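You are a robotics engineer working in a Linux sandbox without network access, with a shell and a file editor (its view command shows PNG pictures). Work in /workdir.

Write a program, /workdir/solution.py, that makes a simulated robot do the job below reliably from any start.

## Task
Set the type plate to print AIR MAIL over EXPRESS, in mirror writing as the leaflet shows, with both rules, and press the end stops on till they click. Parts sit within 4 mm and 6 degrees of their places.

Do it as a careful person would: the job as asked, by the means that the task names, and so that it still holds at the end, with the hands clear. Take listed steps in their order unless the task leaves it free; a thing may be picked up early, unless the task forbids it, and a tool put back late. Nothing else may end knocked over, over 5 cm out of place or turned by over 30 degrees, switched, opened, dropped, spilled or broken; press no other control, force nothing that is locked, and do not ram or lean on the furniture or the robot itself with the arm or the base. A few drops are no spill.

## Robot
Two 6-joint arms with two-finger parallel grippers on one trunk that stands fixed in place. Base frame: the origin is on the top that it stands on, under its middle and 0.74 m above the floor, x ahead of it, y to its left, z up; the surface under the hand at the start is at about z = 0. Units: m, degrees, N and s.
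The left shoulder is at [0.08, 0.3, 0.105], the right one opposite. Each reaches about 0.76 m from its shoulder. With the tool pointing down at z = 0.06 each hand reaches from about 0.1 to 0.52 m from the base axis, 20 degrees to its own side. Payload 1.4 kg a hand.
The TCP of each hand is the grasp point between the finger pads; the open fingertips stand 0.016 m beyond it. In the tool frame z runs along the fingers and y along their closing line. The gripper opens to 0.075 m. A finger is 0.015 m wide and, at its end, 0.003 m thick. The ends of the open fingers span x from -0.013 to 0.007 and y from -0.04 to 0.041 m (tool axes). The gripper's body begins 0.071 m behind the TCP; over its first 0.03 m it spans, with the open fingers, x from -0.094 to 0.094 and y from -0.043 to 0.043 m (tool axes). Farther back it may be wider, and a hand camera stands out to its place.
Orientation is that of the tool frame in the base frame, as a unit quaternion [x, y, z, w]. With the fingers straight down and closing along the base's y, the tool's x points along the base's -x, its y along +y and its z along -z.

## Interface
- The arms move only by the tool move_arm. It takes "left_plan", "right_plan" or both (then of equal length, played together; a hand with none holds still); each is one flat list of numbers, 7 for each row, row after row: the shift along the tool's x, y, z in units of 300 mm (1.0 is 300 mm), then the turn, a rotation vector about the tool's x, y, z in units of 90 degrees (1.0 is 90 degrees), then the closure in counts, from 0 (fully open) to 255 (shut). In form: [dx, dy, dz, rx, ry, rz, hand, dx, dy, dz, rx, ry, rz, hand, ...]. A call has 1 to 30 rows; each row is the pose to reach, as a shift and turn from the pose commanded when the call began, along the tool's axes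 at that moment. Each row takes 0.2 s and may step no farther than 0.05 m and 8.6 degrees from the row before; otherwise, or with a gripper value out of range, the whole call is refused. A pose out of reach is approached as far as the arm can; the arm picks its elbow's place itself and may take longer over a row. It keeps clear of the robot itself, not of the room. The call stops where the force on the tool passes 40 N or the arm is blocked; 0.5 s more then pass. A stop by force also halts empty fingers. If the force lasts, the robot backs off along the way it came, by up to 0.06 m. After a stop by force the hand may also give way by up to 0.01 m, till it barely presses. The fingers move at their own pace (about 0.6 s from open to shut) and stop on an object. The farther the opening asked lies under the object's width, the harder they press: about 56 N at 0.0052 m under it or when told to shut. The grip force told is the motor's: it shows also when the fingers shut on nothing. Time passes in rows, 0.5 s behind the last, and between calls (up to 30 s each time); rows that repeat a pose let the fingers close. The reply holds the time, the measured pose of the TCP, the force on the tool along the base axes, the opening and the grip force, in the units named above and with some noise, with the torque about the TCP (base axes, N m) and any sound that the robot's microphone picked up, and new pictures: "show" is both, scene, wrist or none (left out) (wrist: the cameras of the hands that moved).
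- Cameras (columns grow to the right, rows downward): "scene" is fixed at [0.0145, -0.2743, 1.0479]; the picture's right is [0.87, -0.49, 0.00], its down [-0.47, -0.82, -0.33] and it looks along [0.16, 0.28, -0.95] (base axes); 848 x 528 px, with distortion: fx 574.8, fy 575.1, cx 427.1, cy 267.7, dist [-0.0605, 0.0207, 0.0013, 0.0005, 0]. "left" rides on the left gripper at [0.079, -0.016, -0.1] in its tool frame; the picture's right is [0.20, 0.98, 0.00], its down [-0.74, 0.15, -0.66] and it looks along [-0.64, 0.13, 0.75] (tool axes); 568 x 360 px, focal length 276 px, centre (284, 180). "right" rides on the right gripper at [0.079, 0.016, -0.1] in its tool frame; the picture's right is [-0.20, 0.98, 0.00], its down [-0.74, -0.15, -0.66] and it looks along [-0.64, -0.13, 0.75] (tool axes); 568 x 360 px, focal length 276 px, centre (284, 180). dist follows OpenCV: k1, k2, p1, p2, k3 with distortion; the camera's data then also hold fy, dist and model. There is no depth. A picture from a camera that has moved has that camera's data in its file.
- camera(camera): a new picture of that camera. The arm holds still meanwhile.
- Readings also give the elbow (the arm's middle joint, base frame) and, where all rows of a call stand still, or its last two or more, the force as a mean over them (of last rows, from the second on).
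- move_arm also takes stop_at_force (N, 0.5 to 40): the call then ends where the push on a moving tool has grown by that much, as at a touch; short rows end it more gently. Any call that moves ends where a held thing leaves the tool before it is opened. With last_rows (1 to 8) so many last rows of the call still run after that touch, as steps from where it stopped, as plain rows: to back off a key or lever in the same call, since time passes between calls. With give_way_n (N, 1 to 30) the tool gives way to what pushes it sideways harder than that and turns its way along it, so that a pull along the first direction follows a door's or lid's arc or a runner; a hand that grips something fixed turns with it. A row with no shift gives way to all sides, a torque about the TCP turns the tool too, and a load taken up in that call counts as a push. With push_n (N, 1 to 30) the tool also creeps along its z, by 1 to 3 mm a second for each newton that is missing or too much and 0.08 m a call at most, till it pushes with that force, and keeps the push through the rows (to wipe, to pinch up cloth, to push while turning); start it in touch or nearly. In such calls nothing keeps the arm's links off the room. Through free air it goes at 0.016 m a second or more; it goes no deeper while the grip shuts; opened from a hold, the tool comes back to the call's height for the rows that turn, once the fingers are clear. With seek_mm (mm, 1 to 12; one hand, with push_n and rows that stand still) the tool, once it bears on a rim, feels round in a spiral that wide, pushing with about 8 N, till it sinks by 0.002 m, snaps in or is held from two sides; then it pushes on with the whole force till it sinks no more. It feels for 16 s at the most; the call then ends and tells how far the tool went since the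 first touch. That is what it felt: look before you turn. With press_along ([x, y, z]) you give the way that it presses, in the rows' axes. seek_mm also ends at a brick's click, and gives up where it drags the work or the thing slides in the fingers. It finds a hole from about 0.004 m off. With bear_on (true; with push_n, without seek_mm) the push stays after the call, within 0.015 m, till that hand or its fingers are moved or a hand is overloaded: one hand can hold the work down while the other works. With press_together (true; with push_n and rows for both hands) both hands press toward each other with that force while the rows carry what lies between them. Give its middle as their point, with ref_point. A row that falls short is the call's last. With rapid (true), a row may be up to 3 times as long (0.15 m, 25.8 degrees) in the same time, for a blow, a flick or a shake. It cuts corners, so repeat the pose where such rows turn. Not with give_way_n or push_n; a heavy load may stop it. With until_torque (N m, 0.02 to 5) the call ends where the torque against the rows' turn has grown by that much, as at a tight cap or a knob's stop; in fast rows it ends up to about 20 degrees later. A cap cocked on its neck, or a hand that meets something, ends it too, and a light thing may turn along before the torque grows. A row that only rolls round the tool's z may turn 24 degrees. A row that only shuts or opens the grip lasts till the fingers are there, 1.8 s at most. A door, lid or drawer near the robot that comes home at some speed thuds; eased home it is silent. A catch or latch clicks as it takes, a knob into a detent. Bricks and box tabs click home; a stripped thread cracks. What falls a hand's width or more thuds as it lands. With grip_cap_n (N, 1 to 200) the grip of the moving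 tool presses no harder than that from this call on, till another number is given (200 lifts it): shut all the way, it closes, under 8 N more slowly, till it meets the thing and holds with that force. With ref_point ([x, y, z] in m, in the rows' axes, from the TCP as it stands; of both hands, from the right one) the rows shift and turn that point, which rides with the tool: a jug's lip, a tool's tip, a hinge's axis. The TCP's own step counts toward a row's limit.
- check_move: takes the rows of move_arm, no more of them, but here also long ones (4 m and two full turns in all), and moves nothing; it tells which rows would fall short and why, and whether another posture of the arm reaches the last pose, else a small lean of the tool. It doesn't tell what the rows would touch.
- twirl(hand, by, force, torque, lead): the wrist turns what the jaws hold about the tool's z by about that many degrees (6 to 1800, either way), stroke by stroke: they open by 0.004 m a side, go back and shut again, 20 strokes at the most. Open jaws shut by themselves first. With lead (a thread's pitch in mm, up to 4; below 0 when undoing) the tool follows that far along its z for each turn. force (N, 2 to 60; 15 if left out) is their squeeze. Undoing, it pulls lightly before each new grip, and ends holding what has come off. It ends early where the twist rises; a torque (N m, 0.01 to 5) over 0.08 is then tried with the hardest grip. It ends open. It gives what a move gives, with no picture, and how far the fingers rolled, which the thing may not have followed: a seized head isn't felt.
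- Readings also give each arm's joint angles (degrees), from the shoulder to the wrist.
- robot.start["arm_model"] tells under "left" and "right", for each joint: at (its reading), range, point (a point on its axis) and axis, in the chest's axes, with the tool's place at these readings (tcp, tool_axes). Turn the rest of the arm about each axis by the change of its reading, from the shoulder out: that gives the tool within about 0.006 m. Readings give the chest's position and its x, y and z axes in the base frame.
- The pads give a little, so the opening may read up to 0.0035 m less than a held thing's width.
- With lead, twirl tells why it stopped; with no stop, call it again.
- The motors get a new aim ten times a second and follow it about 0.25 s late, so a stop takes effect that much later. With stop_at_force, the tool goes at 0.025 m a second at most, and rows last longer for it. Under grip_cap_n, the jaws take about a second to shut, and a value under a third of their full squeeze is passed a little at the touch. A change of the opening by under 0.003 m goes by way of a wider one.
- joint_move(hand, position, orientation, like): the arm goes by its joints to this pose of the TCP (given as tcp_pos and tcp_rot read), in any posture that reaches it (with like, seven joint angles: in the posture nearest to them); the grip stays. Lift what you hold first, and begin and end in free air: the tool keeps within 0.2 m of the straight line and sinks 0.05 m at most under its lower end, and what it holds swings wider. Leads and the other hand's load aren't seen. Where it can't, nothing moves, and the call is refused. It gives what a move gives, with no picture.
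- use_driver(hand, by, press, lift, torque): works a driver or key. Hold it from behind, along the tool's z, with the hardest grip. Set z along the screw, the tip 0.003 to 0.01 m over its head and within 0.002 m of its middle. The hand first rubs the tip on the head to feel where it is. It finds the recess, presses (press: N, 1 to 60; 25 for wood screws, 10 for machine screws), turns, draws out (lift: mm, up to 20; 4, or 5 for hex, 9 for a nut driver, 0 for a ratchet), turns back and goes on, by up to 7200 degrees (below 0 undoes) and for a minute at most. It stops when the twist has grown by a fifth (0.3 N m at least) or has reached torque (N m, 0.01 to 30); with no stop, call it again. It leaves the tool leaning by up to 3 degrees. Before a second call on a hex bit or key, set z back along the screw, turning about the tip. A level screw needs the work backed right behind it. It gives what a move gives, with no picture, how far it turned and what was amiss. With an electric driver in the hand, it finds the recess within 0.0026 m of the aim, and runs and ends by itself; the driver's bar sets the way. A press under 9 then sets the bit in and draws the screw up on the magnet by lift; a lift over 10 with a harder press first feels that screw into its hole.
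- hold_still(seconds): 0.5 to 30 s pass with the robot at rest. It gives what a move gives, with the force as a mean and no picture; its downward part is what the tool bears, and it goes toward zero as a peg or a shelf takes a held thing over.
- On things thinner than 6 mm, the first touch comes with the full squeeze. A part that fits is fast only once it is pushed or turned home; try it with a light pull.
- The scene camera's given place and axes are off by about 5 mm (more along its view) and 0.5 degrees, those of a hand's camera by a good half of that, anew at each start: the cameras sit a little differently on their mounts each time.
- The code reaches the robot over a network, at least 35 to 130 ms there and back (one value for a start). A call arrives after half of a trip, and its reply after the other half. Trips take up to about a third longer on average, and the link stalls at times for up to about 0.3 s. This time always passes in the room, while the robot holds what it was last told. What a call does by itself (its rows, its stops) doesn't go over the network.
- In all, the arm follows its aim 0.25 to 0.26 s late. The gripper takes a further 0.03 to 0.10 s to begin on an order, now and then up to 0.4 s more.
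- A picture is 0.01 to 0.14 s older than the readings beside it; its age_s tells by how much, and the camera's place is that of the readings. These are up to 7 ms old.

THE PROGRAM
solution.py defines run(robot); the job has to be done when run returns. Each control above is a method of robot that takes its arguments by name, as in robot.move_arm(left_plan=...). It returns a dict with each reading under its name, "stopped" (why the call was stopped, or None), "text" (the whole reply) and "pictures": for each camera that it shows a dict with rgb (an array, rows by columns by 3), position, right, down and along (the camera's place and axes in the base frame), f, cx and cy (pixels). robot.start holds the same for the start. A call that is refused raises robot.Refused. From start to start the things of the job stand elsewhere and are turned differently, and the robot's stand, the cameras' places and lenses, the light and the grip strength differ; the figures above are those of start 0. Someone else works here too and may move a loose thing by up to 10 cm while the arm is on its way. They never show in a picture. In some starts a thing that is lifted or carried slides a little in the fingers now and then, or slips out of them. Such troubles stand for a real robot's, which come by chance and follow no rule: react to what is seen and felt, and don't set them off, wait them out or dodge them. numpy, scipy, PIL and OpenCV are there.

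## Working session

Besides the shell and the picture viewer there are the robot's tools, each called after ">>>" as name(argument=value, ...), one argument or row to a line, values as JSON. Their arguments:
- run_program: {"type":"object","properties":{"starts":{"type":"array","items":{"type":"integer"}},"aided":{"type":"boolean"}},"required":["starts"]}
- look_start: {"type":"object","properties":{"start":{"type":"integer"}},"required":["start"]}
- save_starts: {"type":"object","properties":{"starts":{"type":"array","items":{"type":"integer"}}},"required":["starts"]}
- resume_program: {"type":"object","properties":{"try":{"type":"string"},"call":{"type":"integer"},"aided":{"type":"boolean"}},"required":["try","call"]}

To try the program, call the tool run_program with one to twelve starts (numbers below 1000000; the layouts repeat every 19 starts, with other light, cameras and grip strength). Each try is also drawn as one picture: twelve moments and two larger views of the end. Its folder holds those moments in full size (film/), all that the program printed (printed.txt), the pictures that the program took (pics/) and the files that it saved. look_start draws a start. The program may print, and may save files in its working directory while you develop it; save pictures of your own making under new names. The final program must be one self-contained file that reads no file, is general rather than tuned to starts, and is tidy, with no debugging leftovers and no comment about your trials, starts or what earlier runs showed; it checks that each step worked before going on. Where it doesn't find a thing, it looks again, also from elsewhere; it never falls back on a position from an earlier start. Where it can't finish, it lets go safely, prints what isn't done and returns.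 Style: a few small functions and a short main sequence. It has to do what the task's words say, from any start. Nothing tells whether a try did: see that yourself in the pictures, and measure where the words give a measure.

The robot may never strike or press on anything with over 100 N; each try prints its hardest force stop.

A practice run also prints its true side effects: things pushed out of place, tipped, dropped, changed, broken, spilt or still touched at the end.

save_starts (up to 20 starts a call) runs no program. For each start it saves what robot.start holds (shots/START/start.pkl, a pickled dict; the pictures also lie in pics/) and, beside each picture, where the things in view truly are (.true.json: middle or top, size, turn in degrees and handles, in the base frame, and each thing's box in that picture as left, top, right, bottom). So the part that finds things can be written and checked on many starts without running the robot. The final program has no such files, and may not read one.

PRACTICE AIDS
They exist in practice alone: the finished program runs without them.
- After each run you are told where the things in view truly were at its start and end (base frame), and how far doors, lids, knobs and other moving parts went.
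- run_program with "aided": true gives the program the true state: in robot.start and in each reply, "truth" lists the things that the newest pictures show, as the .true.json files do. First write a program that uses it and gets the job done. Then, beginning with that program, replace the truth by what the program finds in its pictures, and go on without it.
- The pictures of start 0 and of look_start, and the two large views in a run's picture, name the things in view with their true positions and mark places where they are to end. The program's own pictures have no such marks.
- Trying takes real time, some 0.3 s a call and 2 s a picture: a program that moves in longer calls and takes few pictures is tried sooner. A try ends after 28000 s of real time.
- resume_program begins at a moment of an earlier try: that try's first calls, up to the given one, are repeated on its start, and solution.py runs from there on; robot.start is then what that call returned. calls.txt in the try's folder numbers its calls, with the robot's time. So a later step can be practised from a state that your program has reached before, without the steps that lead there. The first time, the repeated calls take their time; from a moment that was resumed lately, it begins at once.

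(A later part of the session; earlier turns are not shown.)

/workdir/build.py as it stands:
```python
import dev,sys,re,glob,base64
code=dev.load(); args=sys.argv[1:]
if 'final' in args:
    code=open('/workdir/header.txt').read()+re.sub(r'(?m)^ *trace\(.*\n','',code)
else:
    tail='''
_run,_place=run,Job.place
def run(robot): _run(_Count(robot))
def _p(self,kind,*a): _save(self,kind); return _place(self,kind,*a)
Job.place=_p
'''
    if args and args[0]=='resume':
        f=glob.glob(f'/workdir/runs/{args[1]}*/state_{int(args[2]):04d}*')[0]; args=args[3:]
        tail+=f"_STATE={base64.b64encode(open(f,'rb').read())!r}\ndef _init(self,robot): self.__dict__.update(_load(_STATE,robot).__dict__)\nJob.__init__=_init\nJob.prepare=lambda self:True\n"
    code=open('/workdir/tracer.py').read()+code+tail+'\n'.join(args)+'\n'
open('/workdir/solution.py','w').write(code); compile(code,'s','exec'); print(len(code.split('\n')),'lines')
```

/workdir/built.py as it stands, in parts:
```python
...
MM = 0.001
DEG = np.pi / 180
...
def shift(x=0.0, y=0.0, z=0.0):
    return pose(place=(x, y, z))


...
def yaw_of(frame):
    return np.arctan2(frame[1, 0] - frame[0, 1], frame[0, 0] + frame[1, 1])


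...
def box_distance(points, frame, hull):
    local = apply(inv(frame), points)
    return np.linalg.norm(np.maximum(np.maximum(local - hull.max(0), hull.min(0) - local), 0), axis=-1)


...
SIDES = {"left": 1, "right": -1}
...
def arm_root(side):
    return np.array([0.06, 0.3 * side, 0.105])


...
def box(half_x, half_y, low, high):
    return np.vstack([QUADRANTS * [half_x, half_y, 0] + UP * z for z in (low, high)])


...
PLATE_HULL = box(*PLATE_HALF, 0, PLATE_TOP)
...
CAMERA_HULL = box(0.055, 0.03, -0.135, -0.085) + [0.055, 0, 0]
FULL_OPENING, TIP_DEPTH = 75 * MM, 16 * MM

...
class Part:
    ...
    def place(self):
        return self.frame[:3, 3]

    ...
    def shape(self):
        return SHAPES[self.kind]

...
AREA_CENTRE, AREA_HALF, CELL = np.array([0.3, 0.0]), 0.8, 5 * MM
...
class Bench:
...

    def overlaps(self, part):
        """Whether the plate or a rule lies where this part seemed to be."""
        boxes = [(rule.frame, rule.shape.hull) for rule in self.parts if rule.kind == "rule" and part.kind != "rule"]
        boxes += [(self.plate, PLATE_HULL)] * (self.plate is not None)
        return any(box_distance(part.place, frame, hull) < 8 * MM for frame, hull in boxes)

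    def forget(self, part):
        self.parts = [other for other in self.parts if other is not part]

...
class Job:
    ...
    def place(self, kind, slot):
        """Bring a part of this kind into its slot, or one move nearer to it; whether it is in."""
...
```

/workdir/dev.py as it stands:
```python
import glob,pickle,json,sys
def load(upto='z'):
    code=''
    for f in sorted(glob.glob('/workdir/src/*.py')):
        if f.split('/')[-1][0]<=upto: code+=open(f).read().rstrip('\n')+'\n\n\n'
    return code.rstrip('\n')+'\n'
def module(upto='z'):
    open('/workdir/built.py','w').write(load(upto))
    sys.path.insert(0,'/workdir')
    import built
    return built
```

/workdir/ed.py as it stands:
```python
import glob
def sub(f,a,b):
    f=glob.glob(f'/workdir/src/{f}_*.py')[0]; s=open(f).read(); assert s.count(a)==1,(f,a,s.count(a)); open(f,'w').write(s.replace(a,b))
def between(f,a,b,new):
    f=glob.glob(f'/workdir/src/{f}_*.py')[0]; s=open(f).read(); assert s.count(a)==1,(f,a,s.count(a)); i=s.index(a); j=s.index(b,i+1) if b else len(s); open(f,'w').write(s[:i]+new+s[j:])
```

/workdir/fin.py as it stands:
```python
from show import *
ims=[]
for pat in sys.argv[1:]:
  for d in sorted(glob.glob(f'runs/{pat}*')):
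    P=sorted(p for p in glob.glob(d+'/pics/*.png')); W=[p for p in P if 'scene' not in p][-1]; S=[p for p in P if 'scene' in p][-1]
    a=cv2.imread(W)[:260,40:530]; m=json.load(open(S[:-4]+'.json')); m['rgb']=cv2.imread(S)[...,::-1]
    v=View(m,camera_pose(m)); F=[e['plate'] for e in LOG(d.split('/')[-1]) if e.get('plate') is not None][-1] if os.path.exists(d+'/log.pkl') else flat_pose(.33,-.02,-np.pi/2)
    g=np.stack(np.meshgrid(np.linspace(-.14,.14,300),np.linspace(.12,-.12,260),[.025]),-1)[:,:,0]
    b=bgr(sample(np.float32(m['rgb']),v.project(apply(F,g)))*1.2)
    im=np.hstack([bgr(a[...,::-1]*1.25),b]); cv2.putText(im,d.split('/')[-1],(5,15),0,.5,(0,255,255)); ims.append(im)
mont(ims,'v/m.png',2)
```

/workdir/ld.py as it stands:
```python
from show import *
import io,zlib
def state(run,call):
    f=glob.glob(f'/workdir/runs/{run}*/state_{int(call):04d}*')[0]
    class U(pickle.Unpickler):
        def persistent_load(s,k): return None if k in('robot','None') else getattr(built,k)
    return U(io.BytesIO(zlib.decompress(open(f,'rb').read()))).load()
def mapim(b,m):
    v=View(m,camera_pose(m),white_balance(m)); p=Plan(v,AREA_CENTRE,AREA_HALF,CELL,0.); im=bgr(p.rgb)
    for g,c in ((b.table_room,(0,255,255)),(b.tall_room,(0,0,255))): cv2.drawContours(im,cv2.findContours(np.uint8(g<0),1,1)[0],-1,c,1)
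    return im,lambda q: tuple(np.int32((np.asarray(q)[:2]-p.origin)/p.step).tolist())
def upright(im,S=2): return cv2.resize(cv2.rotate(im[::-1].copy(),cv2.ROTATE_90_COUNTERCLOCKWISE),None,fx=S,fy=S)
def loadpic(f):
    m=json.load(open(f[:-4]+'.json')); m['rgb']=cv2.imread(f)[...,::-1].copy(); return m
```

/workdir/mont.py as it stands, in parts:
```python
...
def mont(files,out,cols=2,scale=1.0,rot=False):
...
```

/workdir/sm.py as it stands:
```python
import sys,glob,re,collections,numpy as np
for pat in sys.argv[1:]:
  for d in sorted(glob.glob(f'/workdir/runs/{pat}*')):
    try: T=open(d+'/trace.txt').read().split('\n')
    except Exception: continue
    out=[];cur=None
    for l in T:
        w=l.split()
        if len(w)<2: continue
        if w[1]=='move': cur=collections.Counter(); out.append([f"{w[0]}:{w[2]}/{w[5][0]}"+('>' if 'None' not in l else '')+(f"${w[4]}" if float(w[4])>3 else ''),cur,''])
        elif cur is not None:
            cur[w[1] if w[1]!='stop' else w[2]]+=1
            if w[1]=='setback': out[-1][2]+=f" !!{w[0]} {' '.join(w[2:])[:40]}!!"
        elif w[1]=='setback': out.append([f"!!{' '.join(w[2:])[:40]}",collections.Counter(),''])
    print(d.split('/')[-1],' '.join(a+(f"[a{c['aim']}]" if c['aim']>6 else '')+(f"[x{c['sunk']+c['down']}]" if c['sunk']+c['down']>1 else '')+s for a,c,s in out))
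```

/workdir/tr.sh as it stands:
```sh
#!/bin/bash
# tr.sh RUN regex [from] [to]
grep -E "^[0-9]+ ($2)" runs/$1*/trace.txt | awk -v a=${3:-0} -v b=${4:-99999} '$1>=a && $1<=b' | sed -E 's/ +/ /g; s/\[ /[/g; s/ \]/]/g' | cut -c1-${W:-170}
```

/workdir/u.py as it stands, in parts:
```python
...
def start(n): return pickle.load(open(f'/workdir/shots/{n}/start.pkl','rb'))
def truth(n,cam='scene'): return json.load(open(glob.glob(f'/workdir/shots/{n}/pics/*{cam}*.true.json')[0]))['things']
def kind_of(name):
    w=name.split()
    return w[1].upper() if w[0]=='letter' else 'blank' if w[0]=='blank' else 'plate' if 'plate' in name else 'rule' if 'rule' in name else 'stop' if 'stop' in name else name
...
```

>>> run_program(
  starts=[0],
)

```text
start 0: the program ran to its end; ended at 1670 s after 855 calls; force stops 0; side effects: none; picture: runs/038_start0/film.png
truly, at the start (base frame, m): type plate middle [0.31, 0.0, 0.011], turned -90.0 degrees; letter a type block middle [0.433, 0.103, 0.012], turned -48.0 degrees; letter i type block middle [0.332, -0.412, 0.012], turned 22.0 degrees; letter r type block middle [0.269, 0.234, 0.012], turned -133.0 degrees; blank type block middle [0.427, -0.328, 0.01], turned 73.0 degrees; letter m type block middle [0.19, 0.047, 0.012], turned 34.0 degrees; letter a type block middle [0.419, 0.274, 0.012], turned -14.0 degrees; letter i type block middle [0.467, 0.351, 0.012], turned -58.0 degrees; letter l type block middle [0.232, 0.163, 0.012], turned -139.0 degrees; letter e type block middle [0.382, -0.359, 0.012], turned -10.0 degrees; letter x type block middle [0.453, 0.017, 0.012], turned 150.0 degrees; letter p type block middle [0.173, -0.117, 0.012], turned 129.0 degrees; letter r type block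 middle [0.255, 0.359, 0.012], turned -62.0 degrees; letter e type block middle [0.501, -0.072, 0.012], turned 25.0 degrees; letter s type block middle [0.225, -0.23, 0.012], turned 123.0 degrees; letter s type block middle [0.397, -0.23, 0.012], turned 25.0 degrees
truly, at the end (base frame, m): type plate middle [0.31, 0.0, 0.011], turned -90.0 degrees; letter a type block middle [0.336, 0.018, 0.021], turned -90.0 degrees; letter i type block middle [0.336, -0.062, 0.021], turned 90.0 degrees; letter r type block middle [0.284, -0.012, 0.021], turned -90.0 degrees; blank type block middle [0.336, -0.022, 0.019], turned 90.0 degrees; letter m type block middle [0.336, -0.002, 0.021], turned -90.0 degrees; letter a type block middle [0.336, -0.082, 0.021], turned -90.0 degrees; letter i type block middle [0.336, 0.038, 0.021], turned -90.0 degrees; letter l type block middle [0.336, 0.058, 0.021], turned -90.0 degrees; letter e type block middle [0.284, 0.008, 0.021], turned -90.0 degrees; letter x type block middle [0.284, -0.052, 0.021], turned -90.0 degrees; letter p type block middle [0.284, -0.032, 0.021], turned -90.0 degrees; letter r type block middle [0.336, -0.042, 0.021], turned -90.0 degrees; letter e type block middle [0.284, -0.072, 0.021], turned -90.0 degrees; letter s type block middle [0.284, 0.048, 0.021], turned -90.0 degrees; letter s type block middle [0.284, 0.028, 0.021], turned 90.0 degrees
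side A cost 0.9 goal (0.485,0.234,-120) -> on side(0.478,0.228,55) 0.92
side I cost 0.3 goal (0.390,0.370,90) -> on side(0.389,0.359,90) 0.95
down on side cost 0.5 goal (0.354,0.400,-30) -> blank(0.342,0.408,150) 0.98
end M cost 0.2 goal (0.111,-0.005,120) -> on side(0.121,-0.009,-155) 0.95
side L cost 0.2 goal (0.175,0.135,0) -> on side(0.165,0.135,0) 0.88
down on side cost 0.8 goal (0.165,-0.055,-90) -> blank(0.170,-0.047,90) 0.97
side E cost 0.6 goal (0.345,-0.260,-90) -> on side(0.344,-0.269,90) 0.93
down on side cost 3.6 goal (0.305,-0.306,60) -> blank(0.297,-0.321,60) 0.98
end X cost 0.9 goal (0.444,-0.050,-120) -> on end(0.433,-0.046,-35) 0.93
side I cost 0.3 goal (0.260,-0.396,-120) -> on side(0.253,-0.407,60) 0.97
side S cost 0.2 goal (0.264,-0.275,-30) -> on side(0.255,-0.270,-30) 0.92
end blank cost 1.1 goal (0.165,0.145,180) -> on side(0.167,0.130,170) 0.95
side A cost 0.2 goal (0.345,0.260,90) -> on side(0.347,0.270,-90) 0.95
down on side cost 0.2 goal (0.305,0.306,-60) -> on end(0.297,0.319,-145) 0.97
Setback: the part is not the one expected.
Setback: the part is not the one expected.
Setback: the part is not the one expected.
The plate is set.
```

```bash
cd /workdir && sed -i "s/out.append(\[f\"{w\[0\]}:{w\[2\]}\/{w\[5\]\[0\]}\"+('>' if 'None' not in l else '')/out.append([f\"{w[0]}:{w[2]}\/{w[5][0]}\"+('@' if ' roll ' in l else '' if 'spot None' in l else '>')/; s/    w=l.split()/    w=l.replace('on side','side').replace('on end','end').split()/" sm.py && python3 sm.py 038; W=130 ./tr.sh 038 "grip" | awk '{printf "%s ",$NF}'
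```

```text
038_start0 15:A/l@ 24:I/l@ 33:side/l@ 42:M/l@ 51:L/l@ 60:side/l@ 69:E/r@ 78:side/r@$3.64 87:X/r@ 96:I/r@ 105:S/r@ 114:blank/r@ 123:A/l@ 132:side/l@ 142:end/l> 150:end/l@ !!151 the part is not the one expected!! 153:blank/l@ 161:blank/r@ !!162 the part is not the one expected!! 164:side/r@ 172:A/l 196:end/r> 204:end/l@ 212:side/r@ 220:side/r@ 228:I/l 258:R/l 288:blank/r 315:end/l@ 324:blank/r@ 332:side/l@ 340:end/l@ 348:M/l 378:blank/l@ 386:blank/l@ !!387 the part is not the one expected!! 389:side/l> 397:side/l@ 405:side/l@ 413:A/l 440:I/l 464:L/l 491:E/l 518:X/l 545:P/r 572:R/r 600:E/r> 608:E/l 635:S/r 665:S/r 692:rule/l 716:rule/r 734:stop/r 755:stop/l
-1.00 -0.80 -1.00 -1.00 -1.00 -1.00 -0.80 -1.00 -0.80 -1.00 -1.00 -1.00 -0.80 -1.00 -1.00 -1.00 -1.00 -1.20 -0.80 -1.00 -1.20 -1.00 -1.20 -1.20 -1.20 -0.80 -1.00 -0.80 -1.00 -1.20 -0.80 -0.80 -1.00 -1.00 -1.20 -1.20 -1.20 -1.20 -1.20 -1.20 -1.20 -1.20 -1.20 -1.20 -1.20 -1.20 -1.20 -0.60 -0.60 
```

```bash
cd /workdir && python3 build.py
```

```text
1851 lines
```

>>> run_program(
  starts=[6,12,15,17,5],
)

```text
start 6: the program ran to its end; ended at 840 s after 497 calls; force stops 0; side effects: none; picture: runs/039_start6/film.png
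truly, at the start (base frame, m): type plate middle [0.396, -0.24, 0.011], turned -45.0 degrees; letter a type block middle [0.478, -0.063, 0.012], turned 138.0 degrees; letter i type block middle [0.591, -0.373, 0.012], turned 164.0 degrees; letter r type block middle [0.19, -0.143, 0.012], turned -120.0 degrees; blank type block middle [0.587, -0.564, 0.01], turned -107.0 degrees; letter m type block middle [0.522, -0.198, 0.012], turned 116.0 degrees; letter a type block middle [0.339, -0.077, 0.012], turned -58.0 degrees; letter i type block middle [0.398, -0.069, 0.012], turned 157.0 degrees; letter l type block middle [0.141, -0.125, 0.012], turned -64.0 degrees; letter e type block middle [0.597, -0.206, 0.012], turned -38.0 degrees; letter x type block middle [0.281, 0.068, 0.012], turned -65.0 degrees; letter p type block middle [0.278, -0.46, 0.012], turned 23.0 degrees; letter r type block middle [0.339, -0.388, 0.012], turned 27.0 degrees; letter e type block middle [0.206, -0.252, 0.012], turned -8.0 degrees; letter s type block middle [0.484, -0.398, 0.012], turned 72.0 degrees; letter s type block middle [0.534, -0.491, 0.012], turned -105.0 degrees
truly, at the end (base frame, m): type plate middle [0.396, -0.24, 0.011], turned -45.0 degrees; letter a type block middle [0.402, -0.209, 0.021], turned -45.0 degrees; letter i type block middle [0.388, -0.195, 0.021], turned 135.0 degrees; letter r type block middle [0.387, -0.267, 0.021], turned -45.0 degrees; blank type block middle [0.43, -0.238, 0.019], turned 135.0 degrees; letter m type block middle [0.416, -0.224, 0.021], turned -45.0 degrees; letter a type block middle [0.473, -0.28, 0.021], turned -45.0 degrees; letter i type block middle [0.459, -0.266, 0.021], turned 135.0 degrees; letter l type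 block middle [0.374, -0.181, 0.021], turned -45.0 degrees; letter e type block middle [0.372, -0.253, 0.021], turned -45.0 degrees; letter x type block middle [0.415, -0.296, 0.021], turned 135.0 degrees; letter p type block middle [0.401, -0.281, 0.021], turned -45.0 degrees; letter r type block middle [0.445, -0.252, 0.021], turned -45.0 degrees; letter e type block middle [0.429, -0.31, 0.021], turned -45.0 degrees; letter s type block middle [0.358, -0.239, 0.021], turned -45.0 degrees; letter s type block middle [0.344, -0.225, 0.021], turned 135.0 degrees
Setback: the way is blocked.
Setback: the part is not where it was.
The plate is set.

start 12: the program ran to its end; ended at 879 s after 502 calls; force stops 0; side effects: none; picture: runs/039_start12/film.png
truly, at the start (base frame, m): type plate middle [0.36, 0.05, 0.011], turned -90.0 degrees; letter a type block middle [0.351, 0.235, 0.012], turned 118.0 degrees; letter i type block middle [0.453, -0.251, 0.012], turned 5.0 degrees; letter r type block middle [0.345, 0.324, 0.012], turned 159.0 degrees; blank type block middle [0.335, -0.333, 0.01], turned 5.0 degrees; letter m type block middle [0.226, 0.038, 0.012], turned 39.0 degrees; letter a type block middle [0.284, 0.285, 0.012], turned 72.0 degrees; letter i type block middle [0.282, 0.237, 0.012], turned -172.0 degrees; letter l type block middle [0.481, 0.014, 0.012], turned -4.0 degrees; letter e type block middle [0.366, -0.255, 0.012], turned -108.0 degrees; letter x type block middle [0.498, 0.116, 0.012], turned 24.0 degrees; letter p type block middle [0.48, -0.113, 0.012], turned -147.0 degrees; letter r type block middle [0.437, 0.381, 0.012], turned 16.0 degrees; letter e type block middle [0.457, 0.212, 0.012],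 turned -142.0 degrees; letter s type block middle [0.574, -0.098, 0.012], turned -75.0 degrees; letter s type block middle [0.112, -0.153, 0.012], turned -148.0 degrees
truly, at the end (base frame, m): type plate middle [0.36, 0.05, 0.011], turned -90.0 degrees; letter a type block middle [0.386, 0.068, 0.021], turned -90.0 degrees; letter i type block middle [0.386, -0.012, 0.021], turned 90.0 degrees; letter r type block middle [0.334, 0.038, 0.021], turned -90.0 degrees; blank type block middle [0.386, 0.028, 0.019], turned 90.0 degrees; letter m type block middle [0.386, 0.048, 0.021], turned -90.0 degrees; letter a type block middle [0.386, -0.032, 0.021], turned -90.0 degrees; letter i type block middle [0.386, 0.088, 0.021], turned 90.0 degrees; letter l type block middle [0.386, 0.108, 0.021], turned -90.0 degrees; letter e type block middle [0.334, -0.022, 0.021], turned -90.0 degrees; letter x type block middle [0.334, -0.002, 0.021], turned -90.0 degrees; letter p type block middle [0.334, 0.018, 0.021], turned -90.0 degrees; letter r type block middle [0.386, 0.008, 0.021], turned -90.0 degrees; letter e type block middle [0.334, 0.058, 0.021], turned -90.0 degrees; letter s type block middle [0.334, 0.098, 0.021], turned -90.0 degrees; letter s type block middle [0.334, 0.078, 0.021], turned -90.0 degrees
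Setback: the part is out of reach.
The plate is set.

start 15: the program ran to its end; ended at 789 s after 464 calls; force stops 0; side effects: none; picture: runs/039_start15/film.png
truly, at the start (base frame, m): type plate middle [0.36, -0.25, 0.011], turned -90.0 degrees; letter a type block middle [0.479, 0.052, 0.012], turned -162.0 degrees; letter i type block middle [0.528, -0.612, 0.012], turned 79.0 degrees; letter r type block middle [0.379, 0.118, 0.012], turned 132.0 degrees; blank type block middle [0.231, -0.628, 0.01], turned 129.0 degrees; letter m type block middle [0.361, 0.065, 0.012], turned -121.0 degrees; letter a type block middle [0.308, 0.039, 0.012], turned -136.0 degrees; letter i type block middle [0.429, 0.022, 0.012], turned 132.0 degrees; letter l type block middle [0.49, -0.112, 0.012], turned 2.0 degrees; letter e type block middle [0.218, -0.513, 0.012], turned -10.0 degrees; letter x type block middle [0.178, -0.259, 0.012], turned -108.0 degrees; letter p type block middle [0.286, -0.531, 0.012], turned 139.0 degrees; letter r type block middle [0.234, 0.081, 0.012], turned -38.0 degrees; letter e type block middle [0.486, -0.214, 0.012], turned -102.0 degrees; letter s type block middle [0.536, -0.342, 0.012], turned 86.0 degrees; type rule middle [0.144, -0.091, 0.012], turned 144.0 degrees
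truly, at the end (base frame, m): type plate middle [0.36, -0.25, 0.011], turned -90.0 degrees; letter a type block middle [0.386, -0.232, 0.021], turned -90.0 degrees; letter i type block middle [0.386, -0.212, 0.021], turned 90.0 degrees; letter r type block middle [0.334, -0.262, 0.021], turned -90.0 degrees; blank type block middle [0.386, -0.272, 0.019], turned 90.0 degrees; letter m type block middle [0.386, -0.252, 0.021], turned -90.0 degrees; letter a type block middle [0.386, -0.332, 0.021], turned -90.0 degrees; letter i type block middle [0.386, -0.312, 0.021], turned -90.0 degrees; letter l type block middle [0.386, -0.191, 0.021], turned -92.0 degrees; letter e type block middle [0.334, -0.322, 0.021], turned -90.0 degrees; letter x type block middle [0.334, -0.302, 0.021], turned 90.0 degrees; letter p type block middle [0.334, -0.282, 0.021], turned -90.0 degrees; letter r type block middle [0.386, -0.292, 0.021], turned -90.0 degrees; letter e type block middle [0.334, -0.242, 0.021], turned -90.0 degrees; letter s type block middle [0.334, -0.202, 0.021], turned 90.0 degrees; letter s type block middle [0.334, -0.222, 0.021], turned -90.0 degrees
The plate is set.

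start 17: the program ran to its end; ended at 878 s after 484 calls; force stops 0; side effects: none; picture: runs/039_start17/film.png
truly, at the start (base frame, m): type plate middle [0.253, -0.096, 0.011], turned 88.0 degrees; letter a type block middle [0.334, 0.333, 0.012], turned 98.0 degrees; letter r type block middle [0.473, 0.246, 0.012], turned -83.0 degrees; blank type block middle [0.469, -0.271, 0.01], turned 36.0 degrees; letter m type block middle [0.5, 0.198, 0.012], turned -164.0 degrees; letter a type block middle [0.473, -0.09, 0.012], turned -59.0 degrees; letter i type block middle [0.303, 0.065, 0.012], turned 63.0 degrees; letter l type block middle [0.572, 0.205, 0.012], turned 49.0 degrees; letter e type block middle [0.443, -0.168, 0.012], turned 2.0 degrees; letter x type block middle [0.179, 0.169, 0.012], turned 152.0 degrees; letter p type block middle [0.336, -0.376, 0.012], turned -118.0 degrees; letter r type block middle [0.544, -0.049, 0.012], turned -145.0 degrees; letter e type block middle [0.445, 0.112, 0.012], turned -127.0 degrees; letter s type block middle [0.481, -0.045, 0.012], turned 86.0 degrees; letter s type block middle [0.159, -0.258, 0.012], turned 55.0 degrees; type rule middle [0.499, 0.314, 0.012], turned -162.0 degrees
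truly, at the end (base frame, m): type plate middle [0.253, -0.096, 0.011], turned 88.0 degrees; letter a type block middle [0.229, -0.013, 0.021], turned 88.0 degrees; letter i type block middle [0.226, -0.133, 0.021], turned 88.0 degrees; letter r type block middle [0.229, -0.053, 0.021], turned 88.0 degrees; blank type block middle [0.228, -0.073, 0.019], turned 88.0 degrees; letter m type block middle [0.227, -0.093, 0.021], turned 88.0 degrees; letter a type block middle [0.227, -0.113, 0.021], turned 88.0 degrees; letter i type block middle [0.229, -0.033, 0.021], turned 88.0 degrees; letter l type block middle [0.226, -0.153, 0.021], turned 88.0 degrees; letter e type block middle [0.279, -0.104, 0.021], turned 88.0 degrees; letter x type block middle [0.28, -0.044, 0.021], turned 88.0 degrees; letter p type block middle [0.28, -0.064, 0.021], turned 88.0 degrees; letter r type block middle [0.279, -0.084, 0.021], turned 88.0 degrees; letter e type block middle [0.281, -0.024, 0.021], turned 88.0 degrees; letter s type block middle [0.278, -0.124, 0.021], turned 88.0 degrees; letter s type block middle [0.278, -0.144, 0.021], turned 88.0 degrees
Setback: the part is not the one expected.
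The plate is set.

start 5: the program ran to its end; ended at 1112 s after 551 calls; force stops 0; side effects: none; picture: runs/039_start5/film.png
truly, at the start (base frame, m): type plate middle [0.31, 0.0, 0.011], turned -90.0 degrees; letter a type block middle [0.496, 0.087, 0.012], turned 156.0 degrees; letter i type block middle [0.469, -0.01, 0.012], turned 99.0 degrees; letter r type block middle [0.306, 0.152, 0.012], turned 128.0 degrees; blank type block middle [0.234, -0.356, 0.01], turned -35.0 degrees; letter m type block middle [0.089, 0.055, 0.012], turned 77.0 degrees; letter a type block middle [0.434, 0.047, 0.012], turned -144.0 degrees; letter i type block middle [0.29, 0.208, 0.012], turned 122.0 degrees; letter l type block middle [0.143, 0.082, 0.012], turned -15.0 degrees; letter e type block middle [0.462, -0.214, 0.012], turned 130.0 degrees; letter x type block middle [0.228, -0.145, 0.012], turned 1.0 degrees; letter p type block middle [0.165, -0.077, 0.012], turned -26.0 degrees; letter r type block middle [0.16, 0.015, 0.012], turned -52.0 degrees; letter e type block middle [0.382, 0.254, 0.012], turned -3.0 degrees; letter s type block middle [0.078, -0.127, 0.012], turned -72.0 degrees; letter s type block middle [0.368, -0.25, 0.012], turned -68.0 degrees
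truly, at the end (base frame, m): type plate middle [0.31, 0.0, 0.011], turned -90.0 degrees; letter a type block middle [0.336, 0.018, 0.021], turned -90.0 degrees; letter i type block middle [0.336, 0.038, 0.021], turned 90.0 degrees; letter r type block middle [0.284, -0.012, 0.021], turned -90.0 degrees; blank type block middle [0.336, -0.022, 0.019], turned 90.0 degrees; letter m type block middle [0.336, -0.002, 0.021], turned -90.0 degrees; letter a type block middle [0.336, -0.082, 0.021], turned -90.0 degrees; letter i type block middle [0.336, -0.062, 0.021], turned 90.0 degrees; letter l type block middle [0.336, 0.058, 0.021], turned -90.0 degrees; letter e type block middle [0.284, 0.008, 0.021], turned -90.0 degrees; letter x type block middle [0.284, -0.052, 0.021], turned 90.0 degrees; letter p type block middle [0.284, -0.032, 0.021], turned -90.0 degrees; letter r type block middle [0.336, -0.042, 0.021], turned -90.0 degrees; letter e type block middle [0.284, -0.072, 0.021], turned -90.0 degrees; letter s type block middle [0.284, 0.048, 0.021], turned 90.0 degrees; letter s type block middle [0.284, 0.028, 0.021], turned 90.0 degrees
Setback: the part has slid in the fingers.
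Setback: the part is not the one expected.
The plate is set.
```

```bash
cd /workdir && python3 sm.py 039 && python3 fin.py 039
```

```text
039_start12 15:A/l 42:I/r 69:R/l 93:blank/r 126:M/l 156:A/l> 164:A/l 194:I/l 218:L/l 246:E/r 273:X/l 303:P/r 333:R/l> 341:R/r 375:E/l> 383:E/l 413:S/r 446:S/r> 455:S/l 482:rule/l[a8] 518:rule/r> 526:rule/l 556:stop/r[x2] 591:stop/l>$13.72 592:stop/l>$16.10 593:stop/l$22.18 !!594 the part is out of reach!! 596:stop/l
039_start15 15:A/r 42:I/r> 50:I/r 77:R/r 104:blank/r 131:M/r 162:A/r 189:I/r> 197:I/r 224:L/r> 232:L/r 265:E/r 292:X/r> 300:X/r 327:P/r 351:R/l> 359:R/r 386:E/r 413:S/r 440:S/r> 448:S/r 484:rule/r 505:rule/r[x2] 535:stop/r 555:stop/r
039_start17 15:A/l 42:I/l !!43 the part is not the one expected!! 45:I/l 75:R/l> 84:R/l 111:blank/r 144:M/l 171:A/r 198:I/r 228:L/l> 236:L/r 269:E/l 309:X/l 342:P/r 369:R/r> 377:R/l 410:E/r 437:S/r 465:S/r> 466:S/r> 467:S/r> 475:S/r 505:rule/l 523:rule/r[a11][x3] 574:stop/r 595:stop/l
039_start5 15:A/r 42:I/l 66:R/r 93:blank/r[a8][x2] 141:M/r> 149:M/r 176:A/l> 184:A/l !!192 the part has slid in the fingers!! 196:A/r 229:I/l 255:L/l 285:E/l 312:X/r 342:P/r 378:R/l> 386:R/l 410:E/r 437:S/r 464:S/r> 472:S/r 499:rule/r 520:rule/l[x2] 547:stop/r 571:stop/l !!572 the part is not the one expected!! 575:stop/l
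039_start6 16:A/r 43:I/r 70:R/r[a7][x2] 115:blank/r> 124:blank/r 151:M/r> 159:M/r 186:A/r> 194:A/r 221:I/r 248:L/r> 256:L/r 283:E/r 313:X/r 340:P/r 367:R/r> 375:R/r 402:E/r 429:S/r 456:S/r> 464:S/r 494:rule/r[x2] 524:rule/r>$3.78 !!532 the way is blocked!! 535:rule/r !!537 the part is not where it was!! 539:rule/r>$6.13 547:rule/r 568:stop/r 588:stop/r
```

View /workdir/v/m.png

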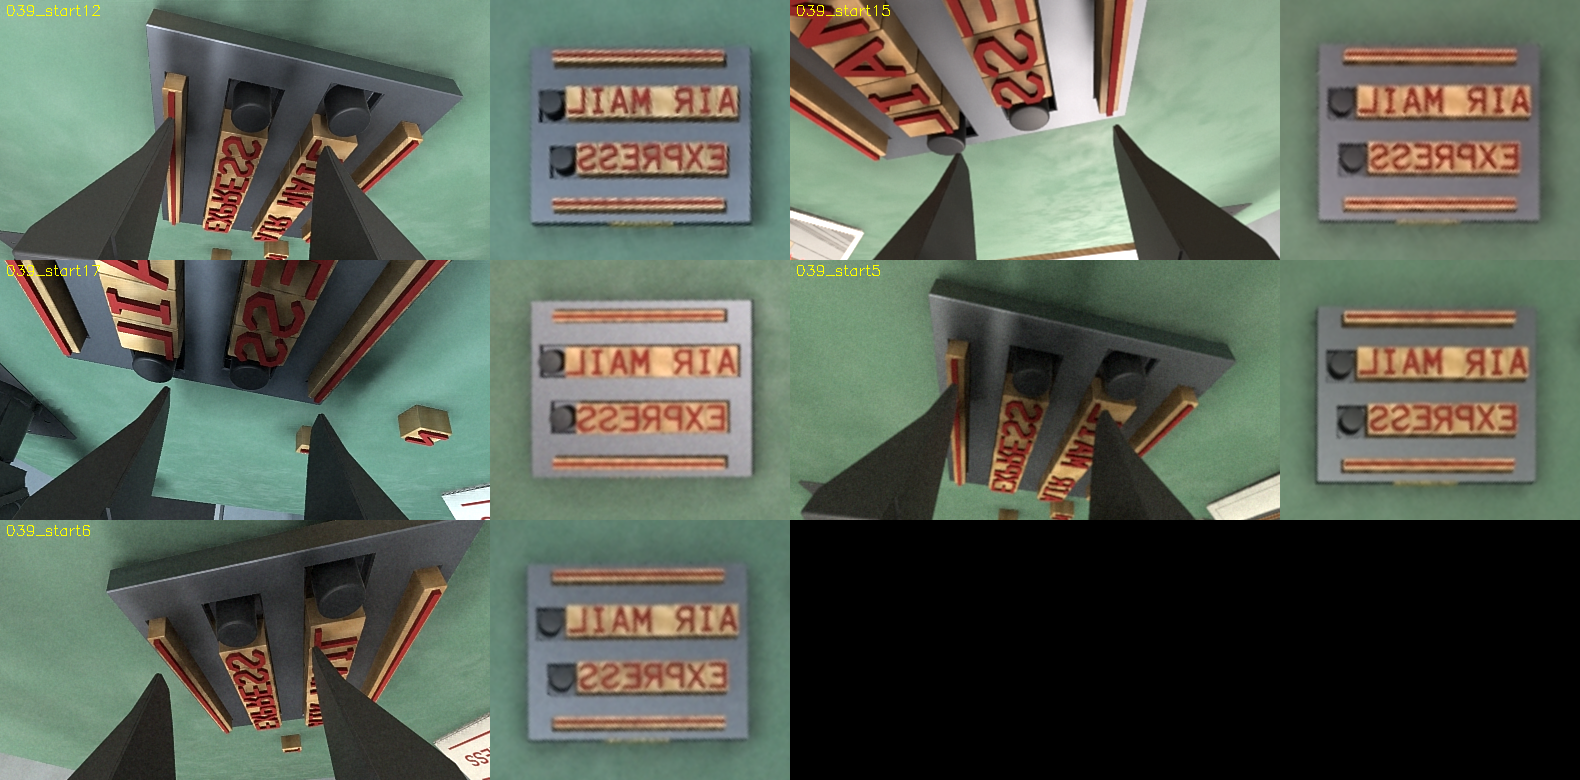

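```bash
cd /workdir && W=200 ./tr.sh 039_start6 "move|setback|stopped|held|grip|part" 524 548; W=150 ./tr.sh 039_start12 "move|setback|part" 588 600;  grep check_move runs/039_start1[27]/texts.txt | grep short | cut -c1-300
```

```text
524 move rule cost 3.78 right (0.707,-0.263,-55) lean 45 w 10 mid 30 skew 28 None spot (0.435,-0.495,-60)
525 part R t=689.9 rule(0.709,-0.269,-57) 90 0.93 [5.6 1.1 -2. 0. -0.4 0.6]
526 part R t=691.9 rule(0.710,-0.271,-56) 57 0.88 [-0. 0.5 0.3 0.5 -0.2 -0.1]
527 part R t=693.5 rule(0.710,-0.271,-56) 45 0.88 [0.1 -0.1 0.2 0.3 -0.1 -0.1]
529 grip R t=695.0 -1.30
530 held R t=696.6 [20, 20, 20, 21, 18, 0, 19] 0.80 [0.2 0.5 0.5 -0.1 -0.1 -0.2]
531 stopped R t=699.0 stopped in row 9 (right hand): the held thing left the tool; the commanded pose is now the measured one [-1.8, 0.2, -0.6]
532 setback the way is blocked
535 move rule cost 0.27 right (0.653,-0.315,-26) lean 25 w 10 mid 30 skew 0 set spot None
536 part R t=714.5 rule(0.653,-0.315,-26) 16 0.29 [-0.5 4.4 -11.5 -0.4 -0.4 -0.4]
537 setback the part is not where it was
539 move rule cost 6.13 right (0.653,-0.313,-25) lean 35 w 10 mid 68 skew 0 None spot (0.300,-0.360,-60)
540 part R t=732.9 rule(0.650,-0.310,-27) 77 0.91 [4.4 -1. 0.5 -0.7 0.1 0.2]
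541 part R t=734.8 rule(0.654,-0.313,-27) 64 0.96 [1.1 0. -0.7 -0. -0.2 0.2]
542 part R t=736.3 rule(0.654,-0.312,-27) 64 0.90 [1.3 -0.4 -1.1 0.2 0.1 -0.]
544 grip R t=737.7 -1.30
545 held R t=739.3 [10, 10, 10, 0, 10, 0, 10] 1.00 [0.2 0.1 0.8 -0. -0. -0.1]
546 held R t=742.8 [10, 9, 9, 0, 7, 0, 7] 1.00 [0.2 0. 0.8 -0. -0. -0.1]
547 move rule cost 0.01 right (0.300,-0.360,-60) lean 15 w 10 mid 30 skew 0 set spot None
548 part R t=753.0 rule(0.301,-0.362,-60) 78 0.96 [0.4 -0.2 -1.2 0.1 0.7 -0.4]
591 move stop cost 13.72 left (-0.016,0.338,90) lean -30 w 21 mid 0 skew 0 None spot (0.210,0.135,60)
592 move stop cost 16.10 left (-0.016,0.338,90) lean -15 w 21 mid 0 skew 0 None spot (0.210,0.135,30)
593 move stop cost 22.18 left (-0.016,0.338,120) lean 0 w 21 mid 0 skew 0 set spot None
594 setback the part is out of reach
596 move stop cost 0.01 left (0.260,0.336,30) lean 15 w 21 mid 0 skew 0 set spot None
597 part L t=849.0 stop(0.262,0.338,30) 30 1.00 [-3.1 -0.4 3.9 0.2 -0.3 -0.]
598 part L t=850.8 stop(0.261,0.338,30) 30 1.00 [-2.1 -0.1 3. 0.7 -0.5 -0.]
599 part L t=852.2 stop(0.261,0.338,30) 30 1.00 [-2.4 -0.6 2.5 0.7 -0.6 -0.]
runs/039_start12/texts.txt:478 #592 check_move left hand would fall short: row 5, 6, 7 (row 5: the arm would meet the robot's body; short by 0.02 m and 4.0 degrees; no clear posture reaches the last pose from here)
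runs/039_start12/texts.txt:480 #593 check_move left hand would fall short: row 5, 6, 7 (row 5: the arm would meet the robot's body; short by 0.022 m and 2.0 degrees; no clear posture reaches the last pose from here)
runs/039_start17/texts.txt:359 #466 check_move right hand would fall short: row 7, 8 (row 7: the arm would meet the robot's body; short by 0.044 m and 1.0 degrees; another posture of the arm reaches the last pose)
runs/039_start17/texts.txt:361 #467 check_move right hand would fall short: row 4, 5 (row 4: the arm would meet the robot's body; short by 0.015 m and 0.0 degrees; no clear posture reaches the last pose from here; it does with the tool turned by [-14.0, -1.0, 4.0] degrees about the base axes)
```

```bash
cd /workdir && cat > header.txt <<'E'
"""Sets a stamp's type plate: AIR MAIL over EXPRESS in mirror writing, both rules, then the end stops.

The fixed camera maps the table. The hand cameras read each part, calibrate the arms against the plate and
guide every pick and every placing. A part that cannot be set with the first grip is put down and taken anew.
"""
E
python3 - <<'E'
from ld import *
for n in (16,35,54,73):
    if n not in STARTS: continue
    print(n,[(kind_of(t['name']),*np.round(t['centre'][:2],3).tolist(),round(min(np.hypot(t['centre'][0]-.06,t['centre'][1]-s*.3) for s in (1,-1)),3)) for t in truth(n)])
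n=35
class R: pass
r=R(); r.start=start(n); j=Job(r); im,px=mapim(j.bench,r.start['pictures']['scene'])
print([(p.kind,*np.round(p.place[:2],3).tolist(),round(yaw_of(p.frame)/DEG)) for p in j.bench.parts if p.kind in('rule','stop','N','T','blank')], yaw_of(j.bench.plate)/DEG)
for s in (1,-1): cv2.circle(im,px(arm_root(s)),int(.66/CELL),(255,0,0),1)
mont([upright(im,2)[:528],bgr(r.start['pictures']['scene']['rgb'])],'v/m.png',2)
E
```

```text
16 [('plate', 0.49, 0.032, np.float64(0.507)), ('A', 0.206, 0.236, np.float64(0.159)), ('I', 0.455, 0.239, np.float64(0.4)), ('R', 0.153, 0.02, np.float64(0.295)), ('blank', 0.811, -0.113, np.float64(0.774)), ('M', 0.31, -0.005, np.float64(0.387)), ('A', 0.078, 0.15, np.float64(0.151)), ('I', 0.255, -0.174, np.float64(0.232)), ('L', 0.201, 0.09, np.float64(0.253)), ('E', 0.368, 0.077, np.float64(0.38)), ('X', 0.476, 0.184, np.float64(0.432)), ('P', 0.655, 0.223, np.float64(0.6)), ('R', 0.132, 0.172, np.float64(0.147)), ('E', 0.269, 0.043, np.float64(0.331)), ('S', 0.705, 0.012, np.float64(0.706)), ('S', 0.592, -0.215, np.float64(0.539))]
35 [('plate', 0.49, 0.032, np.float64(0.507)), ('A', 0.206, 0.236, np.float64(0.159)), ('I', 0.455, 0.239, np.float64(0.4)), ('R', 0.153, 0.02, np.float64(0.295)), ('blank', 0.811, -0.113, np.float64(0.774)), ('M', 0.31, -0.005, np.float64(0.387)), ('A', 0.078, 0.15, np.float64(0.151)), ('I', 0.255, -0.174, np.float64(0.232)), ('L', 0.201, 0.09, np.float64(0.253)), ('E', 0.368, 0.077, np.float64(0.38)), ('X', 0.476, 0.184, np.float64(0.432)), ('P', 0.655, 0.223, np.float64(0.6)), ('R', 0.132, 0.172, np.float64(0.147)), ('E', 0.269, 0.043, np.float64(0.331)), ('S', 0.705, 0.012, np.float64(0.706)), ('S', 0.592, -0.215, np.float64(0.539))]
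54 [('plate', 0.49, 0.032, np.float64(0.507)), ('A', 0.206, 0.236, np.float64(0.159)), ('I', 0.455, 0.239, np.float64(0.4)), ('R', 0.153, 0.02, np.float64(0.295)), ('blank', 0.811, -0.113, np.float64(0.774)), ('M', 0.31, -0.005, np.float64(0.387)), ('A', 0.078, 0.15, np.float64(0.151)), ('I', 0.255, -0.174, np.float64(0.232)), ('L', 0.201, 0.09, np.float64(0.253)), ('E', 0.368, 0.077, np.float64(0.38)), ('X', 0.476, 0.184, np.float64(0.432)), ('P', 0.655, 0.223, np.float64(0.6)), ('R', 0.132, 0.172, np.float64(0.147)), ('E', 0.269, 0.043, np.float64(0.331)), ('S', 0.705, 0.012, np.float64(0.706)), ('S', 0.592, -0.215, np.float64(0.539))]
73 [('plate', 0.49, 0.032, np.float64(0.507)), ('A', 0.206, 0.236, np.float64(0.159)), ('I', 0.455, 0.239, np.float64(0.4)), ('R', 0.153, 0.02, np.float64(0.295)), ('blank', 0.811, -0.113, np.float64(0.774)), ('M', 0.31, -0.005, np.float64(0.387)), ('A', 0.078, 0.15, np.float64(0.151)), ('I', 0.255, -0.174, np.float64(0.232)), ('L', 0.201, 0.09, np.float64(0.253)), ('E', 0.368, 0.077, np.float64(0.38)), ('X', 0.476, 0.184, np.float64(0.432)), ('P', 0.655, 0.223, np.float64(0.6)), ('R', 0.132, 0.172, np.float64(0.147)), ('E', 0.269, 0.043, np.float64(0.331)), ('S', 0.705, 0.012, np.float64(0.706)), ('S', 0.592, -0.215, np.float64(0.539))]
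[('rule', 0.338, 0.217, 27), ('rule', 0.8, 0.204, 40), ('blank', 0.81, -0.117, 25), ('T', 0.673, 0.052, 0), ('N', 0.613, 0.118, 0), ('stop', 0.09, 0.014, 0), ('stop', 0.712, 0.104, 0)] 91.06424680342957
```

View /workdir/v/m.png

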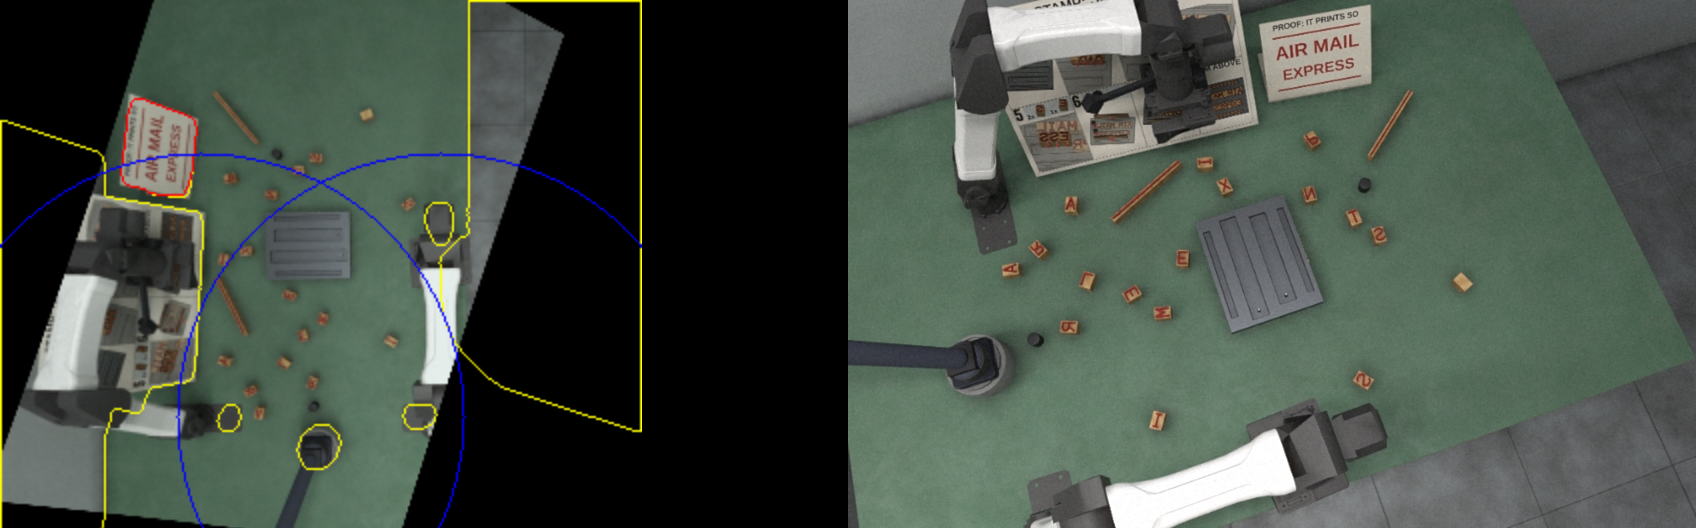

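```bash
cd /workdir && python3 - <<'E'
from ed import *
between('h','    def overlaps(self, part):','    def forget(','''    def overlaps(self, part):
        """Whether the plate, a rule or the foot of an arm is where this part seemed to be."""
        boxes = [(rule.frame, rule.shape.hull) for rule in self.parts if rule.kind == "rule" and part.kind != "rule"]
        boxes += [(self.plate, PLATE_HULL)] * (self.plate is not None)
        boxes += [(shift(*arm_root(side)[:2]), ARM_FOOT) for side in SIDES.values()]
        return any(box_distance(part.place, frame, hull) < 8 * MM for frame, hull in boxes)

''')
sub('d','''FULL_OPENING, TIP_DEPTH = 75 * MM, 16 * MM''','''ARM_FOOT = box(0.07, 0.08, 0, 0.1) - [0.025, 0, 0]
FULL_OPENING = 75 * MM''')
E
grep -c TIP_DEPTH src/*.py | tr '\n' ' '; python3 - <<'E'
from ld import *
for n in range(19):
    for t in truth(n):
        for s in (1,-1):
            d=box_distance(np.array(t['centre']),shift(*arm_root(s)[:2]),ARM_FOOT)
            if d<.05: print(n,t['name'],t['centre'],round(d,3))
E
python3 build.py
```

```text
src/a_geom.py:0 src/b_kin.py:0 src/c_view.py:0 src/d_shapes.py:0 src/e_find.py:0 src/g_arm.py:0 src/h_bench.py:0 src/i_plan.py:0 src/j_hand.py:0 src/k_job.py:0 18 type rule [0.153, -0.264, 0.012] 0.048
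1853 lines
```

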